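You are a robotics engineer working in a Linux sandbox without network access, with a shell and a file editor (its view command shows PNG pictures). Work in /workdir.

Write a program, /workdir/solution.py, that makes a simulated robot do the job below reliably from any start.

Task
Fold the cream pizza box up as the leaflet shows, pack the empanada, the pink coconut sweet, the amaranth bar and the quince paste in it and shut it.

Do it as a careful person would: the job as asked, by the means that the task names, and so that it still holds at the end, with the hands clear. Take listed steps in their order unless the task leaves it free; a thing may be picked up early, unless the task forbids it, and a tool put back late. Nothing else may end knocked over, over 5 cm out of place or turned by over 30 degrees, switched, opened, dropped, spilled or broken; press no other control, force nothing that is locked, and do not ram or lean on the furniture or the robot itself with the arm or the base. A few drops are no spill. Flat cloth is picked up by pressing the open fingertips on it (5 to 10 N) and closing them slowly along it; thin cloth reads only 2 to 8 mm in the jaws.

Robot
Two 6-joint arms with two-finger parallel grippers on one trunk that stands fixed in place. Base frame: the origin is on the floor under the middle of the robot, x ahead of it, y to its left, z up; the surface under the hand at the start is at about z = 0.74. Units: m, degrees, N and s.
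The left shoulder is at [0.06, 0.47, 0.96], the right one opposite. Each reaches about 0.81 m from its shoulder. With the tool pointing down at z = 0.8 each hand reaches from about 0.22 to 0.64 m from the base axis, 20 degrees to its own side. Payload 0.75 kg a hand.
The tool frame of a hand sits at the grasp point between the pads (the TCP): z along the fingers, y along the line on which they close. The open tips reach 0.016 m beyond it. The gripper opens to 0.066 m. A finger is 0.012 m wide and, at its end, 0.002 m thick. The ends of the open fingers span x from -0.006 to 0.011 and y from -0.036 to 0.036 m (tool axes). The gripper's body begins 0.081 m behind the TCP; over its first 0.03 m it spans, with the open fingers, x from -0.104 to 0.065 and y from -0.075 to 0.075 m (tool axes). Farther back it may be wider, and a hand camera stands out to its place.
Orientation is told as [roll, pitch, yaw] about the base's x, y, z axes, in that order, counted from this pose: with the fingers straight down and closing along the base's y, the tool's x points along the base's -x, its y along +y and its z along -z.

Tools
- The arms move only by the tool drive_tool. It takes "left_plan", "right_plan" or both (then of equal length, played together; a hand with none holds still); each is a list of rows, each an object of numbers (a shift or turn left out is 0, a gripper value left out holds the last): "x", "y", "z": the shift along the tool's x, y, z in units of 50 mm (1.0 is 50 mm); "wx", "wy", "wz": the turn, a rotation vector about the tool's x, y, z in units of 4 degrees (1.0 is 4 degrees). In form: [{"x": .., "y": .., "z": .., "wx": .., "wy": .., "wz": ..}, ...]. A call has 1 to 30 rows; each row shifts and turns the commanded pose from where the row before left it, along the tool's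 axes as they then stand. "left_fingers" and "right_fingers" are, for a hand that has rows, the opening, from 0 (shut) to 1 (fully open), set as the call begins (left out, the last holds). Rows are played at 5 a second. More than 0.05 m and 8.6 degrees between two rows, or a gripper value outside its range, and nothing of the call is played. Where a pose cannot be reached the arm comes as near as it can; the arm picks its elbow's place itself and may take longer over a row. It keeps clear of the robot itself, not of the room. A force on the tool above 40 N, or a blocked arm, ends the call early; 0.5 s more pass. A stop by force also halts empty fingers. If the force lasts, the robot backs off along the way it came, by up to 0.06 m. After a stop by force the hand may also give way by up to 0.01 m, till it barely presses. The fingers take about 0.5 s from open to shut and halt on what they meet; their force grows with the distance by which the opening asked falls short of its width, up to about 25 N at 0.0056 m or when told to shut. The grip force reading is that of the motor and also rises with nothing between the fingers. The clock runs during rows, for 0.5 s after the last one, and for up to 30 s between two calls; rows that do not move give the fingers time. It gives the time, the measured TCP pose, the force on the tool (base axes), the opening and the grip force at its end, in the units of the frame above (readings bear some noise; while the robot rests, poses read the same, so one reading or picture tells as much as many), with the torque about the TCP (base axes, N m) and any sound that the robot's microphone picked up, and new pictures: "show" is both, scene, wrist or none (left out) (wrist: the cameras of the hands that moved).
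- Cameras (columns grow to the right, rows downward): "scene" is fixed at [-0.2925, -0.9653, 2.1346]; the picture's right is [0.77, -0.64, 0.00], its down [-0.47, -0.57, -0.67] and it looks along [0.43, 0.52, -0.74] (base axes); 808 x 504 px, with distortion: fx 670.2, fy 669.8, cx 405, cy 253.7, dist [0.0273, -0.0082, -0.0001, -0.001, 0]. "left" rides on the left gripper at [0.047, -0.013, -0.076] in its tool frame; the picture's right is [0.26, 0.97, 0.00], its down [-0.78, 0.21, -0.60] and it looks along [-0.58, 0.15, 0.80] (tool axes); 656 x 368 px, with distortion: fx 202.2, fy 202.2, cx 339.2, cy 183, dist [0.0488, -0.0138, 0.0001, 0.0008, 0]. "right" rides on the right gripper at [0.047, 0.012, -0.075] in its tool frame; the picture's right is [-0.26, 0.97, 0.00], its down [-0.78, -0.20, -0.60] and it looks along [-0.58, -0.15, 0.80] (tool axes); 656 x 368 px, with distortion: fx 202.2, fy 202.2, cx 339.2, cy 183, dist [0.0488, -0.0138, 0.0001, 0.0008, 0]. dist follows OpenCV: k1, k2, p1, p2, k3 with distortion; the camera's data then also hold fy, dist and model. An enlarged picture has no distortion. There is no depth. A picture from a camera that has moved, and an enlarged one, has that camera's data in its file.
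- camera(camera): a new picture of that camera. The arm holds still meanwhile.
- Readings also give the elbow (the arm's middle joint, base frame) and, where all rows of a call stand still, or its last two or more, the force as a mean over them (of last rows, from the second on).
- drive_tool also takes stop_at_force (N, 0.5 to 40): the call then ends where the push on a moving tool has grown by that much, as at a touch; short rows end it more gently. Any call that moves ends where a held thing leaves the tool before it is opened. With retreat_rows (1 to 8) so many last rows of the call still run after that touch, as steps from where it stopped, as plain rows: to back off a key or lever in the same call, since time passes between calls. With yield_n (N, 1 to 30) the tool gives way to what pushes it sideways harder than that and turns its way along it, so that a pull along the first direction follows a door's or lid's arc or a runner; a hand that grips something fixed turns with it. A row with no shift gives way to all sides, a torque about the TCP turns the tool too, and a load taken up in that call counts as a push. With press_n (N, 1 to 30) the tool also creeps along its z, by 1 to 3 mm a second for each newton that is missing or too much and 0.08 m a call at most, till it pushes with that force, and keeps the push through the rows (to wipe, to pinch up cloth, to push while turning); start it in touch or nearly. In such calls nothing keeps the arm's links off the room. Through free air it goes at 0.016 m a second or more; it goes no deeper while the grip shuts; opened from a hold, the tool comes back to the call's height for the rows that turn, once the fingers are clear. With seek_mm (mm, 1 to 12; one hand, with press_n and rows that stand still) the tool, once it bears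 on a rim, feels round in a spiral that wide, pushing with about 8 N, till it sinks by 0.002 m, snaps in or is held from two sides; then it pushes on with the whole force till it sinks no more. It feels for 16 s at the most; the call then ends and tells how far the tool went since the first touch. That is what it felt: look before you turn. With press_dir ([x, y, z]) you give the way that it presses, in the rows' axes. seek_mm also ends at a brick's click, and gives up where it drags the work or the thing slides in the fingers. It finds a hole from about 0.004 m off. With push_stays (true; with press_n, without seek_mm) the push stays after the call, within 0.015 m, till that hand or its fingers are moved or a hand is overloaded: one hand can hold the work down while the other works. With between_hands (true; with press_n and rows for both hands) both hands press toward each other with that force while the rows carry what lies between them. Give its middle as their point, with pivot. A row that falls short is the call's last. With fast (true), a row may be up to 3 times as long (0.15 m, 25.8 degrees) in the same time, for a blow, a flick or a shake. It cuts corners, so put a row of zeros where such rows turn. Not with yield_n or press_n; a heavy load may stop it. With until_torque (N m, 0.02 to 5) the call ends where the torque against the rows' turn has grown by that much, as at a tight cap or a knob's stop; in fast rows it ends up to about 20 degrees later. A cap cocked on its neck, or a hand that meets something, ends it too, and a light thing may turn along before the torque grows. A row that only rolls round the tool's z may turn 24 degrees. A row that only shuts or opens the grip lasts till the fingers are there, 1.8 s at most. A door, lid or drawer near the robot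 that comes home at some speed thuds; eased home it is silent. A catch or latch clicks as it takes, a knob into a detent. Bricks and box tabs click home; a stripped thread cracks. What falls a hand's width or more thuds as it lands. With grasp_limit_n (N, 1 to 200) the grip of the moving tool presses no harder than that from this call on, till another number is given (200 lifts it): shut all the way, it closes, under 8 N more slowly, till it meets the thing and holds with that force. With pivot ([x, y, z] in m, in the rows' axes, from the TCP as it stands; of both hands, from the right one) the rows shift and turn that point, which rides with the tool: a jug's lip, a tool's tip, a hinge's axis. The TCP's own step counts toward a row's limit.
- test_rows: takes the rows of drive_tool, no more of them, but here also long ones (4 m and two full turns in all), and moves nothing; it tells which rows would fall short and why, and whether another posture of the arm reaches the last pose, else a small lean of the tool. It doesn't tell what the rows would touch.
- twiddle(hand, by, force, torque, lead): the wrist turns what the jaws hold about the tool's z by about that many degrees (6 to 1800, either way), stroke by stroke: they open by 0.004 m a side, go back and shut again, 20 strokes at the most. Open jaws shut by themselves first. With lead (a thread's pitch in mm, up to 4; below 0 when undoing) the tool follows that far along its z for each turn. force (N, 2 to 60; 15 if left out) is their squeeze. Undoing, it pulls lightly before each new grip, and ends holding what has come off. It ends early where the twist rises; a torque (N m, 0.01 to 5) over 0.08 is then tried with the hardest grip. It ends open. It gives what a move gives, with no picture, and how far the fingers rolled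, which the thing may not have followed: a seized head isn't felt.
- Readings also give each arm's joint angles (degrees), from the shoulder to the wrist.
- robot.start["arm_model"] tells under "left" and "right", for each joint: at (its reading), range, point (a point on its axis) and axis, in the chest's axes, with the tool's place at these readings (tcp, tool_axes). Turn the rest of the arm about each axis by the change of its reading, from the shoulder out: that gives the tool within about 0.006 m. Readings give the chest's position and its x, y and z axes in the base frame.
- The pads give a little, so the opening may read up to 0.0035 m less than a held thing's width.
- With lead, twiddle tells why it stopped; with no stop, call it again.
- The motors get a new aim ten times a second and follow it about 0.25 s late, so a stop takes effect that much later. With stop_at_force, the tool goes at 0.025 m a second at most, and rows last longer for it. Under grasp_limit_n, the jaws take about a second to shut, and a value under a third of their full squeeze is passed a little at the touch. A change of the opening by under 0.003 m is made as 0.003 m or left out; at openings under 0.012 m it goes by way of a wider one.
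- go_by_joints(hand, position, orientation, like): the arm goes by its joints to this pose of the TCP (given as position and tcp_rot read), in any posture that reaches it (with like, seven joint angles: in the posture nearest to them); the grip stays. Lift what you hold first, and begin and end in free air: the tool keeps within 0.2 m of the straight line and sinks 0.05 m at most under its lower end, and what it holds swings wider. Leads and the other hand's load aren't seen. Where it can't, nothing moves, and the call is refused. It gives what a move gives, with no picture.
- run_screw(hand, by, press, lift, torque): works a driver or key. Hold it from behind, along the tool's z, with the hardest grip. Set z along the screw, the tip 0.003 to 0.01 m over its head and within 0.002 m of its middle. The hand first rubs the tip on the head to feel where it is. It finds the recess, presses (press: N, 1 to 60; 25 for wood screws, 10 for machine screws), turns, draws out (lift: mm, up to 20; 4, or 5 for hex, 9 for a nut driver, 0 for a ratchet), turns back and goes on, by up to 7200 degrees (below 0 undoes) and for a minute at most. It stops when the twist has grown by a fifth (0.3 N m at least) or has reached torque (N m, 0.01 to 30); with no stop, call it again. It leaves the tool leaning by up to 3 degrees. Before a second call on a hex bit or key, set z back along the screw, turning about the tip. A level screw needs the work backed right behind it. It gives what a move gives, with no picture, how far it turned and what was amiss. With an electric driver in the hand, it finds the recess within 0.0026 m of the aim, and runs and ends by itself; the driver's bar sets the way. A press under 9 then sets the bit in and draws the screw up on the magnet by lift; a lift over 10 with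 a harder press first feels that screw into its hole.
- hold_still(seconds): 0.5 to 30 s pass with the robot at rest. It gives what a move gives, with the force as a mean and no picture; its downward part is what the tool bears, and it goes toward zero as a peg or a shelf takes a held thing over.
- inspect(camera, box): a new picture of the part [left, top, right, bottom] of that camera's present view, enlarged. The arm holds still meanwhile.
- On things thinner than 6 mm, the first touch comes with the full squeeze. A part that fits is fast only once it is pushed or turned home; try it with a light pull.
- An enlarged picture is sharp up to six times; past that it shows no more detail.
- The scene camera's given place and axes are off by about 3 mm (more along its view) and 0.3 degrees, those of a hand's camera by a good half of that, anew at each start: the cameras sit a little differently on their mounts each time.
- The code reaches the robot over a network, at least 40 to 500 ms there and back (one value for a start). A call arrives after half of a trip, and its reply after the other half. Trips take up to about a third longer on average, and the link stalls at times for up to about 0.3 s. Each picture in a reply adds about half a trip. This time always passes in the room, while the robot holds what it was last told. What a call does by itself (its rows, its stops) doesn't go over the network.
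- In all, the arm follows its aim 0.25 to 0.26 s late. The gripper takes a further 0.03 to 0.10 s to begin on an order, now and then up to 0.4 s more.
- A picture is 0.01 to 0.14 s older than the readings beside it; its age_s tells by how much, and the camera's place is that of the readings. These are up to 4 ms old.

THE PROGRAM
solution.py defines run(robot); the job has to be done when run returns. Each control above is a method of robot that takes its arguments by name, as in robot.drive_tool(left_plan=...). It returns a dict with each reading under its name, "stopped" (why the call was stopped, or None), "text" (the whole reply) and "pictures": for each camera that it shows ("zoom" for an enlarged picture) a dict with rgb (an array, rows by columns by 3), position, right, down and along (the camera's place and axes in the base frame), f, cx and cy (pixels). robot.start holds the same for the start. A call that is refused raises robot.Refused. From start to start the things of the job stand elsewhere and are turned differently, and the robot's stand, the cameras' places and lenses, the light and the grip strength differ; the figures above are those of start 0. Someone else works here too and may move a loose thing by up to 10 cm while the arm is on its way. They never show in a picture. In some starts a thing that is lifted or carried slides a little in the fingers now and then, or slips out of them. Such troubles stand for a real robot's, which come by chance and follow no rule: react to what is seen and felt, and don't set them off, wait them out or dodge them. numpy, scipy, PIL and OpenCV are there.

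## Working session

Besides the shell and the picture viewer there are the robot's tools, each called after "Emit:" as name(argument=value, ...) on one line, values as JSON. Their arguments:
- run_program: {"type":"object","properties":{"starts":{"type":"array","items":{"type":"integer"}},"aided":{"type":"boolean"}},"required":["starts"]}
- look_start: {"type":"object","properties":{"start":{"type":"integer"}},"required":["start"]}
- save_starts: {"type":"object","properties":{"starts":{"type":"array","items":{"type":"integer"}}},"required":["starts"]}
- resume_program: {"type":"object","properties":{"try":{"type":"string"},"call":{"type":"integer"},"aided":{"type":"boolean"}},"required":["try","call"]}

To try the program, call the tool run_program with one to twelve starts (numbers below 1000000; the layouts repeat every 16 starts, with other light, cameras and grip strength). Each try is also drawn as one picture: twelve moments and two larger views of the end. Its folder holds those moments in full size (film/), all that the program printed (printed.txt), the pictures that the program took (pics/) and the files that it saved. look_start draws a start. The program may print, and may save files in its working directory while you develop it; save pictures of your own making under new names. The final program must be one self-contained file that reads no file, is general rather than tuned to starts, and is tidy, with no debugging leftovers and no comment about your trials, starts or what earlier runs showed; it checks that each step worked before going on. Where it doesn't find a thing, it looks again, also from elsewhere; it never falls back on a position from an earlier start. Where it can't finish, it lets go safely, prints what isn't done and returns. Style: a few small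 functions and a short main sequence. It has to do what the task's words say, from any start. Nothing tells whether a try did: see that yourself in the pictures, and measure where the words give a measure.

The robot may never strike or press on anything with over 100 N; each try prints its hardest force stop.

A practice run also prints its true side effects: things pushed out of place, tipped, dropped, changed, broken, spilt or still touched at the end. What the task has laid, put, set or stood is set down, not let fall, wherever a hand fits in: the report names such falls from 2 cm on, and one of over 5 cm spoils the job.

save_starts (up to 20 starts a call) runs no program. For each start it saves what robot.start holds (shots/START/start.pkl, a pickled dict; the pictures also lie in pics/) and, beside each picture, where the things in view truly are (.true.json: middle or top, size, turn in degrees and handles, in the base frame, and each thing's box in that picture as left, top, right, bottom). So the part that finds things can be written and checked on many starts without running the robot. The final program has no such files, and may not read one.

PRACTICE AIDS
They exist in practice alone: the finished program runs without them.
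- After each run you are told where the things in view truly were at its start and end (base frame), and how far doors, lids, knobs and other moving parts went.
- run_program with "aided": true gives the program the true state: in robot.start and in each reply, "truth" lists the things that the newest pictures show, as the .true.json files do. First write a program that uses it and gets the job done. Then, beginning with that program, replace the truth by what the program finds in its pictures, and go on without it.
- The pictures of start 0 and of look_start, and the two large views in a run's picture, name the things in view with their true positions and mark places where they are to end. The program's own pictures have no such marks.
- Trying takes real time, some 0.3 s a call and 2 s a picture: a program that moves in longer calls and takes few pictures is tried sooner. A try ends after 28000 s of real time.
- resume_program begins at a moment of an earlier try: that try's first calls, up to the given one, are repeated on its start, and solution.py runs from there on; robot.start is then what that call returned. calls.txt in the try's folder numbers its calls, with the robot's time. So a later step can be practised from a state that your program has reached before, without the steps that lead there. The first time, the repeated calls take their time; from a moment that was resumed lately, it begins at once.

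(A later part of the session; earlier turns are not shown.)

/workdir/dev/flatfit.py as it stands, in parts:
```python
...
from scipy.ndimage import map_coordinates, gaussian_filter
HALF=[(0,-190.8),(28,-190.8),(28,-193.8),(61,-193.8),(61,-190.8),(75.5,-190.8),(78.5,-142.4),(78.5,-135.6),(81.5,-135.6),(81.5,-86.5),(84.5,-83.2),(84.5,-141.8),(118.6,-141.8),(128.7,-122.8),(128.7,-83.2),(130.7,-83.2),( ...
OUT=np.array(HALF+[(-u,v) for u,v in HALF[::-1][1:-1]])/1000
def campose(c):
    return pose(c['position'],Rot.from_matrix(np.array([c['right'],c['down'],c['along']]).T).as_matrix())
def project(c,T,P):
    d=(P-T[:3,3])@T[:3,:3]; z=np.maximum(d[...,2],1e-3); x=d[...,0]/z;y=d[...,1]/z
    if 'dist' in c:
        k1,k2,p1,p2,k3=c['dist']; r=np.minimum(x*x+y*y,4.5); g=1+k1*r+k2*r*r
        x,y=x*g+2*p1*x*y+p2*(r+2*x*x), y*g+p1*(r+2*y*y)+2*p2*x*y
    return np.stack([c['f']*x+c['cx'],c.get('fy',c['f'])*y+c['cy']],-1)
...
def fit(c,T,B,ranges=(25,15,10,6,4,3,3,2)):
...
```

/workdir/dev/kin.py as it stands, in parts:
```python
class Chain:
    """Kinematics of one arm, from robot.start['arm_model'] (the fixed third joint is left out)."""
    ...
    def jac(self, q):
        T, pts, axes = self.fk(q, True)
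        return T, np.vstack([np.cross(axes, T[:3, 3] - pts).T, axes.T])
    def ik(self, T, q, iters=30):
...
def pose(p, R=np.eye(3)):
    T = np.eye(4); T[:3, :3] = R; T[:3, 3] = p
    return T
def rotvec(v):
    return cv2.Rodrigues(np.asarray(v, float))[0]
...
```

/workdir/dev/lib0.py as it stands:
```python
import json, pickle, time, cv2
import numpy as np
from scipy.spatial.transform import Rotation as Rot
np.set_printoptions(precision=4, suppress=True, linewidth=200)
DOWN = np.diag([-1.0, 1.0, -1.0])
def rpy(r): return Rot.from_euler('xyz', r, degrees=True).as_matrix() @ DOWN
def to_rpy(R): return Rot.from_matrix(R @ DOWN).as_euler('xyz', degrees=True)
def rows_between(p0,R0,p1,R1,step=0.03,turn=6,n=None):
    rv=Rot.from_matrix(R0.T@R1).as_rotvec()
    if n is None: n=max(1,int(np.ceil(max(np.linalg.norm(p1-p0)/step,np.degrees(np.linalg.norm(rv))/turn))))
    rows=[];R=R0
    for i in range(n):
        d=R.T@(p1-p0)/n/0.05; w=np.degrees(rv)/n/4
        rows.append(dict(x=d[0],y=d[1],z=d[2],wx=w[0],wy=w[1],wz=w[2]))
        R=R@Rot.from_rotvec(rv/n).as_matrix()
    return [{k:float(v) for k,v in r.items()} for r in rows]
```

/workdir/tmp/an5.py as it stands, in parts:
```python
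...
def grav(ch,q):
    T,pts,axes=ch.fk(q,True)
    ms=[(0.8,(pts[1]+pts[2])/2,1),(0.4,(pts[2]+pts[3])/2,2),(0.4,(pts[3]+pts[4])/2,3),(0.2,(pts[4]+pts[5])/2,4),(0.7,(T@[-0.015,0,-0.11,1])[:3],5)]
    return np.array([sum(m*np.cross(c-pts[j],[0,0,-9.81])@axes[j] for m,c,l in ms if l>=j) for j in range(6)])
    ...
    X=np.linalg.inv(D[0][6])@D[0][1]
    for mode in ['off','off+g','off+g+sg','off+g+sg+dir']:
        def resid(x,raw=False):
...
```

View /workdir/tmp/a.png

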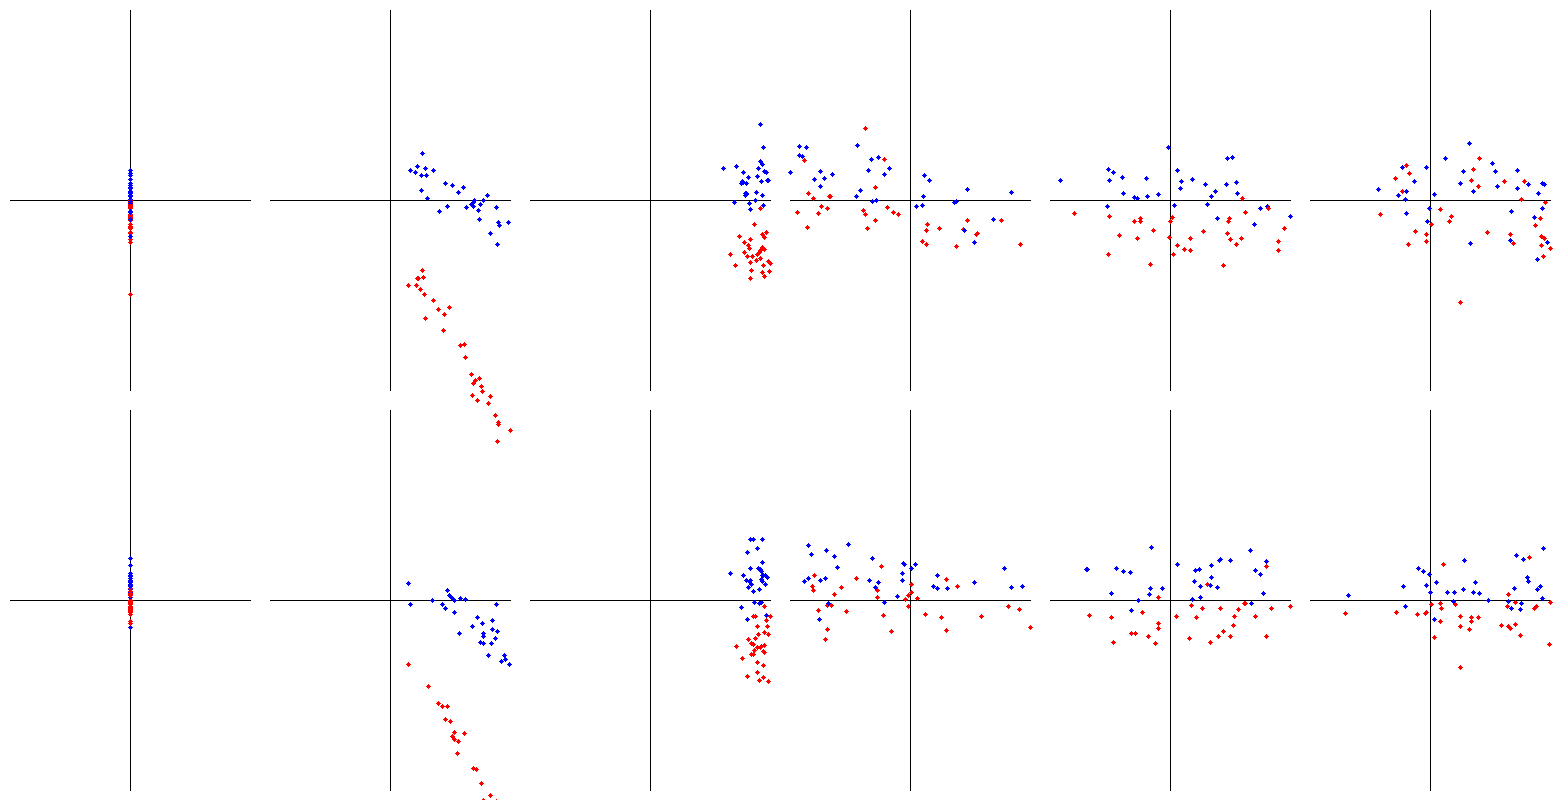

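```bash
cd /workdir; cat > tmp/an6.py <<'EOF'
exec(open('dev/lib0.py').read()); exec(open('dev/kin.py').read())
st=pickle.load(open('shots/4/start.pkl','rb'))
np.set_printoptions(precision=2)
log=pickle.load(open(f'runs/005_start4/log2.pkl','rb'))
h='left';ch=Chain(st['arm_model'][h],np.array([0,0,0.96]))
for cmd,d,k,rs in log[:18]:
    for r in rs:
        q=ch.ik(pose(r[h+'_position'],rpy(r[h+'_tcp_rot'])),np.radians(r[h+'_joint angles'])[ch.use]); qc=ch.ik(cmd[h],q)
        print(k,r['time'],np.sign(d[h]),np.degrees(qc-q), np.degrees(q)-np.array(r[h+'_joint angles'])[ch.use],r[h+'_ft_force'])
EOF
python3 tmp/an6.py
```

```text
0 7.0 [ 1.  1.  1. -1. -1.  1.] [ 0.01  0.02  0.28  0.57 -0.   -0.57] [ 0.08 -0.05  0.05 -0.05 -0.05  0.03] [3.0, 0.7, 4.7]
1 8.5 [-1. -1. -1.  1.  1. -1.] [-0.03 -1.93 -0.73  0.72  0.26 -0.51] [-0.08 -0.1   0.05 -0.1  -0.01  0.16] [-0.2, -1.0, -6.9]
1 9.6 [-1. -1. -1.  1.  1. -1.] [-0.09 -1.79 -0.63  0.65  0.31 -0.55] [ 0.08 -0.04  0.05 -0.03 -0.06  0.1 ] [0.1, -1.2, -6.9]
2 11.1 [ 1.  1.  1. -1. -1.  1.] [ 0.33  0.1   0.42  0.95 -0.18 -0.8 ] [ 0.07 -0.03  0.   -0.13 -0.08  0.05] [1.7, 0.7, 4.6]
2 12.2 [ 1.  1.  1. -1. -1.  1.] [ 0.15 -0.01  0.35  0.94 -0.03 -0.75] [ 0.04 -0.03  0.07  0.08 -0.03 -0.1 ] [1.7, 0.9, 4.4]
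0 16.3 [-1.  1.  1.  1. -1. -1.] [-0.2  -0.08 -0.21  0.27  0.1   0.  ] [-0.01  0.02 -0.01  0.02 -0.12  0.03] [1.3, -1.5, 5.3]
1 17.8 [ 1. -1. -1. -1.  1.  1.] [ 0.1  -2.4  -0.66  0.17 -0.21 -0.18] [-0.02 -0.05  0.04 -0.08 -0.01  0.11] [-0.4, 0.3, -8.3]
1 18.9 [ 1. -1. -1. -1.  1.  1.] [ 0.1  -2.43 -0.48  0.15 -0.39 -0.1 ] [-0.01  0.07 -0.04  0.03  0.07 -0.07] [1.8, 0.4, -8.4]
2 20.4 [-1.  1.  1.  1. -1. -1.] [-0.05 -0.   -0.11 -0.02 -0.38  0.36] [ 0.04 -0.05  0.09  0.11 -0.04 -0.12] [1.7, -0.9, 5.3]
2 21.5 [-1.  1.  1.  1. -1. -1.] [-0.04 -0.06 -0.16 -0.01 -0.4   0.3 ] [ 0.02  0.    0.04 -0.01 -0.02  0.04] [0.9, -1.5, 5.5]
0 26.3 [ 1.  1.  1. -1.  1.  1.] [ 0.11 -0.28  0.09 -0.21  0.26  0.19] [ 0.04 -0.   -0.01 -0.01 -0.05  0.07] [-0.7, 1.0, 2.8]
1 27.8 [-1. -1. -1.  1. -1. -1.] [-0.33 -2.72 -0.67  0.42 -0.23 -0.28] [-0.02 -0.06  0.05 -0.05 -0.06  0.04] [1.7, -0.3, -5.8]
1 28.9 [-1. -1. -1.  1. -1. -1.] [-0.21 -2.71 -0.56  0.18 -0.21 -0.13] [-0.03  0.03 -0.06  0.    0.02 -0.01] [3.1, -0.9, -4.4]
2 30.4 [ 1.  1.  1. -1.  1.  1.] [ 0.05  0.06  0.1  -0.2   0.05 -0.12] [ 0.   -0.04 -0.02  0.08  0.06 -0.03] [0.7, -0.2, 2.8]
2 31.6 [ 1.  1.  1. -1.  1.  1.] [-0.02 -0.04 -0.06 -0.16  0.03 -0.15] [-0.03  0.06 -0.06  0.04  0.08  0.01] [1.9, -0.1, 3.5]
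0 35.7 [ 1.  1.  1.  1.  1. -1.] [ 0.09 -0.59  0.38 -0.01  0.11  0.02] [ 0.06  0.01 -0.01  0.02  0.04  0.04] [2.9, -2.0, 2.2]
1 37.2 [-1. -1. -1. -1. -1.  1.] [-0.43 -2.45 -0.33 -0.45 -0.88  0.19] [-0.02 -0.02 -0.   -0.04  0.03  0.08] [1.1, -2.0, -6.5]
1 38.3 [-1. -1. -1. -1. -1.  1.] [-0.42 -2.4  -0.24 -0.35 -0.8   0.2 ] [ 0.06 -0.07  0.01 -0.04 -0.05  0.07] [0.2, -1.6, -5.1]
2 39.8 [ 1.  1.  1.  1.  1. -1.] [ 0.21 -0.07  0.3  -0.57  0.05  0.55] [ 0.03 -0.01  0.07 -0.02  0.01 -0.08] [0.0, 0.1, 3.6]
2 40.9 [ 1.  1.  1.  1.  1. -1.] [ 0.1  -0.16  0.27 -0.54 -0.26  0.47] [-0.05 -0.01 -0.   -0.05  0.01 -0.  ] [-0.2, 0.8, 2.4]
0 45.8 [-1. -1.  1.  1. -1. -1.] [-0.09 -2.    0.4   0.33 -0.43 -0.02] [ 0.01  0.04 -0.03  0.07  0.09 -0.01] [8.4, -7.1, 1.6]
1 47.3 [ 1.  1. -1. -1.  1.  1.] [ 0.17 -0.3  -0.64 -0.08 -0.07  0.08] [ 0.05 -0.05  0.   -0.02 -0.07 -0.  ] [-12.5, 10.4, 0.4]
1 48.4 [ 1.  1. -1. -1.  1.  1.] [ 0.17 -0.34 -0.59 -0.08 -0.08  0.07] [ 0.05 -0.02  0.06  0.07 -0.06  0.  ] [-11.3, 10.2, 0.5]
2 49.9 [-1. -1.  1.  1. -1. -1.] [-0.06 -2.97  0.48  0.38 -0.72 -0.13] [-0.02  0.01 -0.01  0.01 -0.02  0.  ] [14.6, -10.6, -2.9]
2 51.0 [-1. -1.  1.  1. -1. -1.] [-0.02 -2.89  0.39  0.38 -0.68 -0.17] [ 0.04 -0.07  0.07  0.01 -0.06  0.04] [12.6, -10.3, -2.6]
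0 57.9 [ 1.  1. -1.  1. -1.  1.] [ 0.14 -0.72 -0.98  0.01 -0.02  0.46] [-0.03 -0.01  0.06  0.03 -0.09 -0.13] [-3.0, 6.2, -0.4]
1 59.4 [-1. -1.  1. -1.  1. -1.] [-0.03 -2.48  0.07 -0.4   0.56  0.28] [ 0.04 -0.05  0.01 -0.05  0.04  0.04] [7.0, -9.8, -6.5]
1 60.5 [-1. -1.  1. -1.  1. -1.] [ 0.02 -2.37 -0.06 -0.36  0.4   0.34] [-0.01 -0.06  0.04  0.01 -0.   -0.01] [5.3, -8.0, -6.5]
2 62.0 [ 1.  1. -1.  1. -1.  1.] [ 0.16 -0.01 -0.84 -0.07 -0.16  0.44] [ 0.05 -0.02 -0.08  0.02  0.06  0.09] [-4.7, 9.9, 3.6]
2 63.1 [ 1.  1. -1.  1. -1.  1.] [ 0.15 -0.03 -0.79 -0.09 -0.09  0.42] [ 0.06 -0.   -0.03  0.03  0.09  0.  ] [-4.2, 8.2, 2.5]
```

```bash
cd /workdir; cat > tmp/an7.py <<'EOF'
exec(open('dev/lib0.py').read()); exec(open('dev/kin.py').read())
exec(open('tmp/an5.py').read().split('def grav')[1].split('for run')[0].join(['def grav','']))
st=pickle.load(open('shots/4/start.pkl','rb'))
np.set_printoptions(precision=3)
log=pickle.load(open(f'runs/005_start4/log2.pkl','rb'))
for h in ('left','right'):
  for idx in (0,1):
    ch=Chain(st['arm_model'][h],np.array([0,0,0.96]))
    A=[];b=[]
    for cmd,d,k,rs in log:
        if k==0: continue
        r=rs[idx]
        q=ch.ik(pose(r[h+'_position'],rpy(r[h+'_tcp_rot'])),np.radians(r[h+'_joint angles'])[ch.use]); qc=ch.ik(cmd[h],q)
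        T,J=ch.jac(q); g=grav(ch,q); s=np.sign(d[h]); W=np.diag([1e3]*3+[150]*3)@J*np.pi/180
        F=np.hstack([np.diag(s),np.diag(g)[:,1:5],np.diag(s*np.abs(g))[:,1:3],np.eye(6)[:,1:3]])
        A.append(W@F);b.append(W@np.degrees(qc-q))
    A=np.vstack(A);b=np.concatenate(b);c=np.linalg.lstsq(A,b,rcond=None)[0]
    print(h,idx,'band',c[:6],'g',c[6:10],'band*g',c[10:12],'off',c[12:],'res',(b-A@c).reshape(-1,6).std(0)*[1,1,1,.382,.382,.382])
EOF
python3 tmp/an7.py
sed -i 's/(84.5,-141.8),(118.6,-141.8),(128.7,-122.8)/(84.5,-144.2),(118.6,-144.2),(128.7,-123.5)/; s/(78.5,-142.4),(78.5,-135.6),(81.5,-135.6),(81.5,-86.5)/(78.7,-142.4),(78.7,-137.5),(82.6,-137.5),(82.6,-86.5)/; s/(77.3,141.5),(88,145),(98,153),(109,168)/(77.3,140.2),(88,143.8),(98,152.2),(109,168)/; s/(73,299),(61.6,339)/(72.3,299),(60.9,339.2)/; s/(0,339)\]/(0,339.2)]/; s/(118.6,138.4),(84.5,138.4)/(118.6,138.6),(84.5,138.6)/' dev/flatfit.py
cat > tmp/an3.py <<'EOF'
exec(open('dev/flatfit.py').read())
res={}
for run,B in [('004_start1',(0.428,0.063,1)),('004_start17',(0.428,0.063,1)),('005_start4',(0.463,0.035,4))]:
  B=pose([B[0],B[1],0.7415],rotvec([0,0,np.radians(B[2])]))
  log=pickle.load(open(f'runs/{run}/log.pkl','rb'))[2 if '004' in run else 0:]
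  res[run]=[]
  for i,(cmd,r,r2,pic) in enumerate(log):
    h=('left','right')[(i//12)%2] if '004' in run else r2
    T0=campose(pic); T,n,e,H=fit(pic,T0,B)
    res[run].append((h,T0,T,n,e,H,r,cmd))
pickle.dump(res,open('tmp/fits.pkl','wb'))
EOF
python3 tmp/an3.py; sed -i "s/\['off','off+g','off+g+sg','off+g+sg+dir'\]/['off','off+g']/" tmp/an5.py;  python3 tmp/an5.py | grep -v '  sg'
```

```text
left 0 band [0.162 0.519 0.452 0.203 0.247 0.154] g [-0.167 -0.061 -0.35  -0.255] band*g [0.091 0.001] off [-0.045 -0.141] res [0.684 0.659 0.63  0.154 0.119 0.133]
left 1 band [0.124 0.428 0.397 0.141 0.176 0.12 ] g [-0.167 -0.048 -0.358 -0.267] band*g [ 0.098 -0.01 ] off [-0.054 -0.173] res [0.689 0.643 0.615 0.167 0.132 0.131]
right 0 band [0.151 0.493 0.578 0.111 0.288 0.187] g [-0.173 -0.032 -0.291  0.125] band*g [ 0.075 -0.026] off [-0.154 -0.065] res [1.22  0.626 0.863 0.156 0.18  0.126]
right 1 band [0.118 0.455 0.479 0.045 0.213 0.116] g [-0.168 -0.048 -0.239  0.083] band*g [ 0.072 -0.029] off [-0.193  0.007] res [1.262 0.751 0.955 0.167 0.184 0.135]
004_start1 left off 24 cost 21 mad [0.58 0.31 0.29 0.08 0.11 0.05]
004_start1 left off+g 24 cost 20 mad [0.54 0.34 0.25 0.08 0.12 0.04]
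    off [ 0.01  0.35  0.06 -2.03  0.14 -0.92] g [ 0.   -0.02  0.03 -0.07  0.04  0.26] 
    base [ 0.05 -2.34 -0.06  0.22 -0.19 -0.14] cam [-2.1   0.61  0.79 -0.05  0.17  0.14]
004_start1 right off 20 cost 31 mad [0.43 0.2  0.36 0.13 0.08 0.05]
004_start1 right off+g 20 cost 26 mad [0.4  0.19 0.37 0.13 0.07 0.03]
    off [-2.11 -0.54  0.19  3.62  2.55 -0.48] g [-0.    0.03 -0.04 -0.14 -0.2   0.08] 
    base [ 0.69 -5.72  0.05  0.15  0.08  1.32] cam [ 1.45  0.95 -1.38 -0.08  0.03  0.  ]
004_start17 left off 24 cost 20 mad [0.58 0.29 0.28 0.09 0.11 0.06]
004_start17 left off+g 24 cost 19 mad [0.54 0.31 0.24 0.07 0.09 0.05]
    off [ 0.07  0.24 -0.02 -2.02  0.13 -0.88] g [-0.   -0.02  0.08 -0.02 -0.    0.61] 
    base [-0.03 -2.52 -0.02  0.27 -0.09 -0.07] cam [-0.07 -0.41 -1.02 -0.1  -0.1  -0.06]
004_start17 right off 21 cost 33 mad [0.47 0.18 0.35 0.12 0.11 0.07]
004_start17 right off+g 21 cost 26 mad [0.34 0.22 0.26 0.11 0.1  0.05]
    off [-2.02 -0.65  0.29  3.62  2.59 -0.28] g [-0.    0.04 -0.05 -0.18 -0.24 -0.02] 
    base [ 0.69 -4.88  0.06  0.17  0.17  1.24] cam [ 0.9  -0.3  -2.84  0.01  0.05  0.03]
005_start4 left off 16 cost 8 mad [0.16 0.22 0.32 0.08 0.04 0.03]
005_start4 left off+g 16 cost 8 mad [0.16 0.23 0.32 0.08 0.05 0.03]
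    off [-0.08 -0.01 -0.06 -0.25  0.67  2.96] g [ 0.    0.   -0.01  0.03 -0.01  0.05] 
    base [ 0.26 -0.36  0.04  0.01  0.03 -0.32] cam [ 0.8  -0.36 -4.54  0.02 -0.02 -0.03]
005_start4 right off 13 cost 10 mad [0.37 0.27 0.72 0.14 0.09 0.04]
005_start4 right off+g 13 cost 9 mad [0.29 0.31 0.69 0.15 0.11 0.05]
    off [-0.02  0.53 -0.36 -2.32  1.91 -1.85] g [-0.   -0.01 -0.01 -0.03 -0.27  0.2 ] 
    base [ 0.32  0.34  0.07 -0.07  0.    0.5 ] cam [ 1.26 -0.62  0.04 -0.2  -0.04 -0.05]
```

```bash
cd /workdir; cat dev/lib0.py dev/kin.py > solution.py; cat >> solution.py <<'EOF'
def run(robot):
    st=robot.start; cam=st['pictures']['scene']
    robot.go_by_joints(hand='left',position=[0.1,0.15,1.1],orientation=[0,0,0])
    p=np.array([0.42,-0.02,0.80]); out=[]
    d=cam['position']-(p+[0,0,0.05]); d/=np.linalg.norm(d)
    z=np.array([0,0,-1.]); z-=d*(z@d); z/=np.linalg.norm(z); e=np.cross(z,d)
    for k,(x,f) in enumerate(((d,1.0),(d,0.0),(e,0.0),(-e,1.0))):
        R=np.array([x,np.cross(z,x),z]).T
        try: r=robot.go_by_joints(hand='right',position=p.tolist(),orientation=to_rpy(R).tolist())
        except robot.Refused as ex: print(k,ex); continue
        r=robot.drive_tool(right_plan=[{}]*4,right_fingers=f)
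        for c,hw in ((p-0.035*z,38),(p-0.09*z,85)):
            v=c-cam['position']; u=cam['cx']+cam['f']*(v@cam['right'])/(v@cam['along']); w=cam['cy']+cam['f']*(v@cam['down'])/(v@cam['along'])
            q=robot.inspect(camera='scene',box=[int(u-hw*1.6),int(w-hw),int(u+hw*1.6),int(w+hw)])
            out.append((r['right_position'],r['right_tcp_rot'],q['pictures']['zoom']))
    pickle.dump(out,open('log.pkl','wb'))
    for f in (1,0.5,0.2,0):
        r=robot.drive_tool(right_plan=[{}]*4,right_fingers=f); print(f,r['right_grip_width'],r['right_grasp_force'])
    for h in ('left','right'):
        for a,b in (([0.43,0.08,0.85],[0,0,0]),):
            print(robot.test_rows(**{h+'_plan':[{'y':-3 if h=='left' else 3}]})['text'])
EOF
```

```text
(no output)
```

Emit:
run_program(starts=[3], aided=true)

```text
start 3: the program ran to its end; ended at 28 s after 23 calls; force stops 0; side effects: none; picture: runs/006_start3/film.png
truly, at the start (base frame, m): cream pizza box middle [0.431, 0.072, 0.741], turned 29.0 degrees; empanada middle [0.427, -0.345, 0.759], turned -157.0 degrees; cream pizza box inside top [0.43, 0.074, 0.743], turned 29.0 degrees; pink coconut sweet middle [0.387, -0.268, 0.759], turned 113.0 degrees; amaranth bar middle [0.482, -0.228, 0.758], turned -161.0 degrees; quince paste middle [0.521, -0.303, 0.758], turned -153.0 degrees; cream pizza box left side middle [0.338, 0.021, 0.741], turned to 0.0 degrees (shut 90.0, open 0.0); cream pizza box left back ear middle [0.285, 0.118, 0.741], turned to 0.0 degrees (shut 90.0, open 0.0); cream pizza box back wall middle [0.377, 0.17, 0.741], turned to -0.0 degrees (shut 90.0, open 0.0); cream pizza box left front ear middle [0.393, -0.078, 0.741], turned to -0.0 degrees (shut 90.0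, open 0.0); cream pizza box front wall middle [0.485, -0.025, 0.741], turned to -0.0 degrees (shut 90.0, open 0.0); cream pizza box wall top middle [0.498, -0.05, 0.741], turned to -0.0 degrees (shut 90.0, open 0.0); cream pizza box right side middle [0.524, 0.124, 0.741], turned to 0.0 degrees (shut 90.0, open 0.0); cream pizza box left lid wing middle [0.24, 0.219, 0.741], turned to 0.0 degrees (shut 90.0, open 0.0); cream pizza box right back ear middle [0.47, 0.22, 0.741], turned to 0.0 degrees (shut 90.0, open 0.0); sweets board middle [0.454, -0.285, 0.744], turned 113.0 degrees
truly, at the end (base frame, m): cream pizza box middle [0.431, 0.072, 0.741], turned 29.0 degrees; empanada middle [0.427, -0.345, 0.759], turned -157.0 degrees; cream pizza box inside top [0.43, 0.074, 0.743], turned 29.0 degrees; pink coconut sweet middle [0.387, -0.268, 0.759], turned 113.0 degrees; amaranth bar middle [0.482, -0.228, 0.758], turned -161.0 degrees; quince paste middle [0.521, -0.303, 0.758], turned -153.0 degrees; cream pizza box left front ear middle [0.393, -0.078, 0.741], turned to -0.0 degrees (shut 90.0, open 0.0); cream pizza box front wall middle [0.485, -0.025, 0.741], turned to -0.0 degrees (shut 90.0, open 0.0); cream pizza box wall top middle [0.498, -0.05, 0.741], turned to -0.0 degrees (shut 90.0, open 0.0); cream pizza box left side middle [0.338, 0.021, 0.741], turned to 0.0 degrees (shut 90.0, open 0.0); cream pizza box inner wall middle [0.512, -0.074, 0.741], turned to 0.0 degrees (shut 90.0, open 0.0); cream pizza box right front ear middle [0.578, 0.025, 0.741], turned to -0.0 degrees (shut 90.0, open 0.0); cream pizza box right side middle [0.524, 0.124, 0.741], turned to 0.0 degrees (shut 90.0, open 0.0); cream pizza box left back ear middle [0.285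, 0.118, 0.741], turned to 0.0 degrees (shut 90.0, open 0.0); cream pizza box back wall middle [0.377, 0.17, 0.741], turned to -0.0 degrees (shut 90.0, open 0.0); cream pizza box right back ear middle [0.47, 0.22, 0.741], turned to 0.0 degrees (shut 90.0, open 0.0)
truly, parts that move: cream pizza box left side turns from 90 (shut) to 0 (open) degrees: 0 at the start, 0 to 0 on the way, 0 at the end; cream pizza box left back ear turns from 90 (shut) to 0 (open) degrees: 0 at the start, 0 to 0 on the way, 0 at the end; cream pizza box back wall turns from 90 (shut) to 0 (open) degrees: -0 at the start, -0 to -0 on the way, -0 at the end; cream pizza box left front ear turns from 90 (shut) to 0 (open) degrees: -0 at the start, -0 to -0 on the way, -0 at the end; cream pizza box front wall turns from 90 (shut) to 0 (open) degrees: -0 at the start, -0 to -0 on the way, -0 at the end; cream pizza box wall top turns from 90 (shut) to 0 (open) degrees: -0 at the start, -0 to -0 on the way, -0 at the end; cream pizza box right side turns from 90 (shut) to 0 (open) degrees: 0 at the start, 0 to 0 on the way, 0 at the end; cream pizza box left lid wing turns from 90 (shut) to 0 (open) degrees: 0 at the start, 0 to 0 on the way, 0 at the end
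1 0.0657 0.1
0.5 0.0327 0.0
0.2 0.0139 0.0
0 0.0 25.0
every row is in reach
right hand would fall short: row 1 (row 1: joint 2 at its end (1 is at the shoulder); short by 0.035 m and 0.0 degrees; no clear posture reaches the last pose from here; it does with the tool turned by [27.0, -11.0, -6.0] degrees about the base axes)
```

```bash
cd /workdir; cat > tmp/an8.py <<'EOF'
exec(open('dev/flatfit.py').read())
out=pickle.load(open('runs/006_start3/log.pkl','rb'))
ims=[]
for k,(p,r,c) in enumerate(out):
    T=pose(p,rpy(r)); C=campose(c); d=T[:3,:3].T@(C[:3,3]-T[:3,3]); ax=1 if abs(d[0])>abs(d[1]) else 0
    s=6 if k%2==0 else 2.6
    A,Z=np.meshgrid((np.arange(760)-380)/s/1000,(np.arange(560)-560)/s/1000+0.03)
    P=np.zeros(A.shape+(3,)); P[...,ax]=A; P[...,2]=Z
    q=project(c,C,P@T[:3,:3].T+T[:3,3]).astype(np.float32)
    im=cv2.remap((255*(c['rgb']/255.)**0.55).astype(np.uint8),q[...,0],q[...,1],cv2.INTER_CUBIC)[:,:,::-1].copy()
    st=10 if k%2==0 else 20
    for a in range(-140,150,st):
        x=int(380+a*s); cv2.line(im,(x,545),(x,560),(255,0,0)); cv2.putText(im,str(a),(x-10,540),0,0.35,(255,0,0))
    for z in range(-180,30,st):
        y=int(560+(z-30)*s); cv2.line(im,(0,y),(12,y),(255,0,0)); cv2.putText(im,str(z),(14,y+3),0,0.35,(255,0,0))
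    cv2.putText(im,'xy'[ax],(700,20),0,0.7,(255,0,0),2)
    ims.append(im)
print(len(ims))
cv2.imwrite('tmp/a.png',np.vstack([np.hstack(ims[i:i+2]) for i in range(0,min(6,len(ims)),2)]))
EOF
python3 tmp/an8.py
```

```text
8
```

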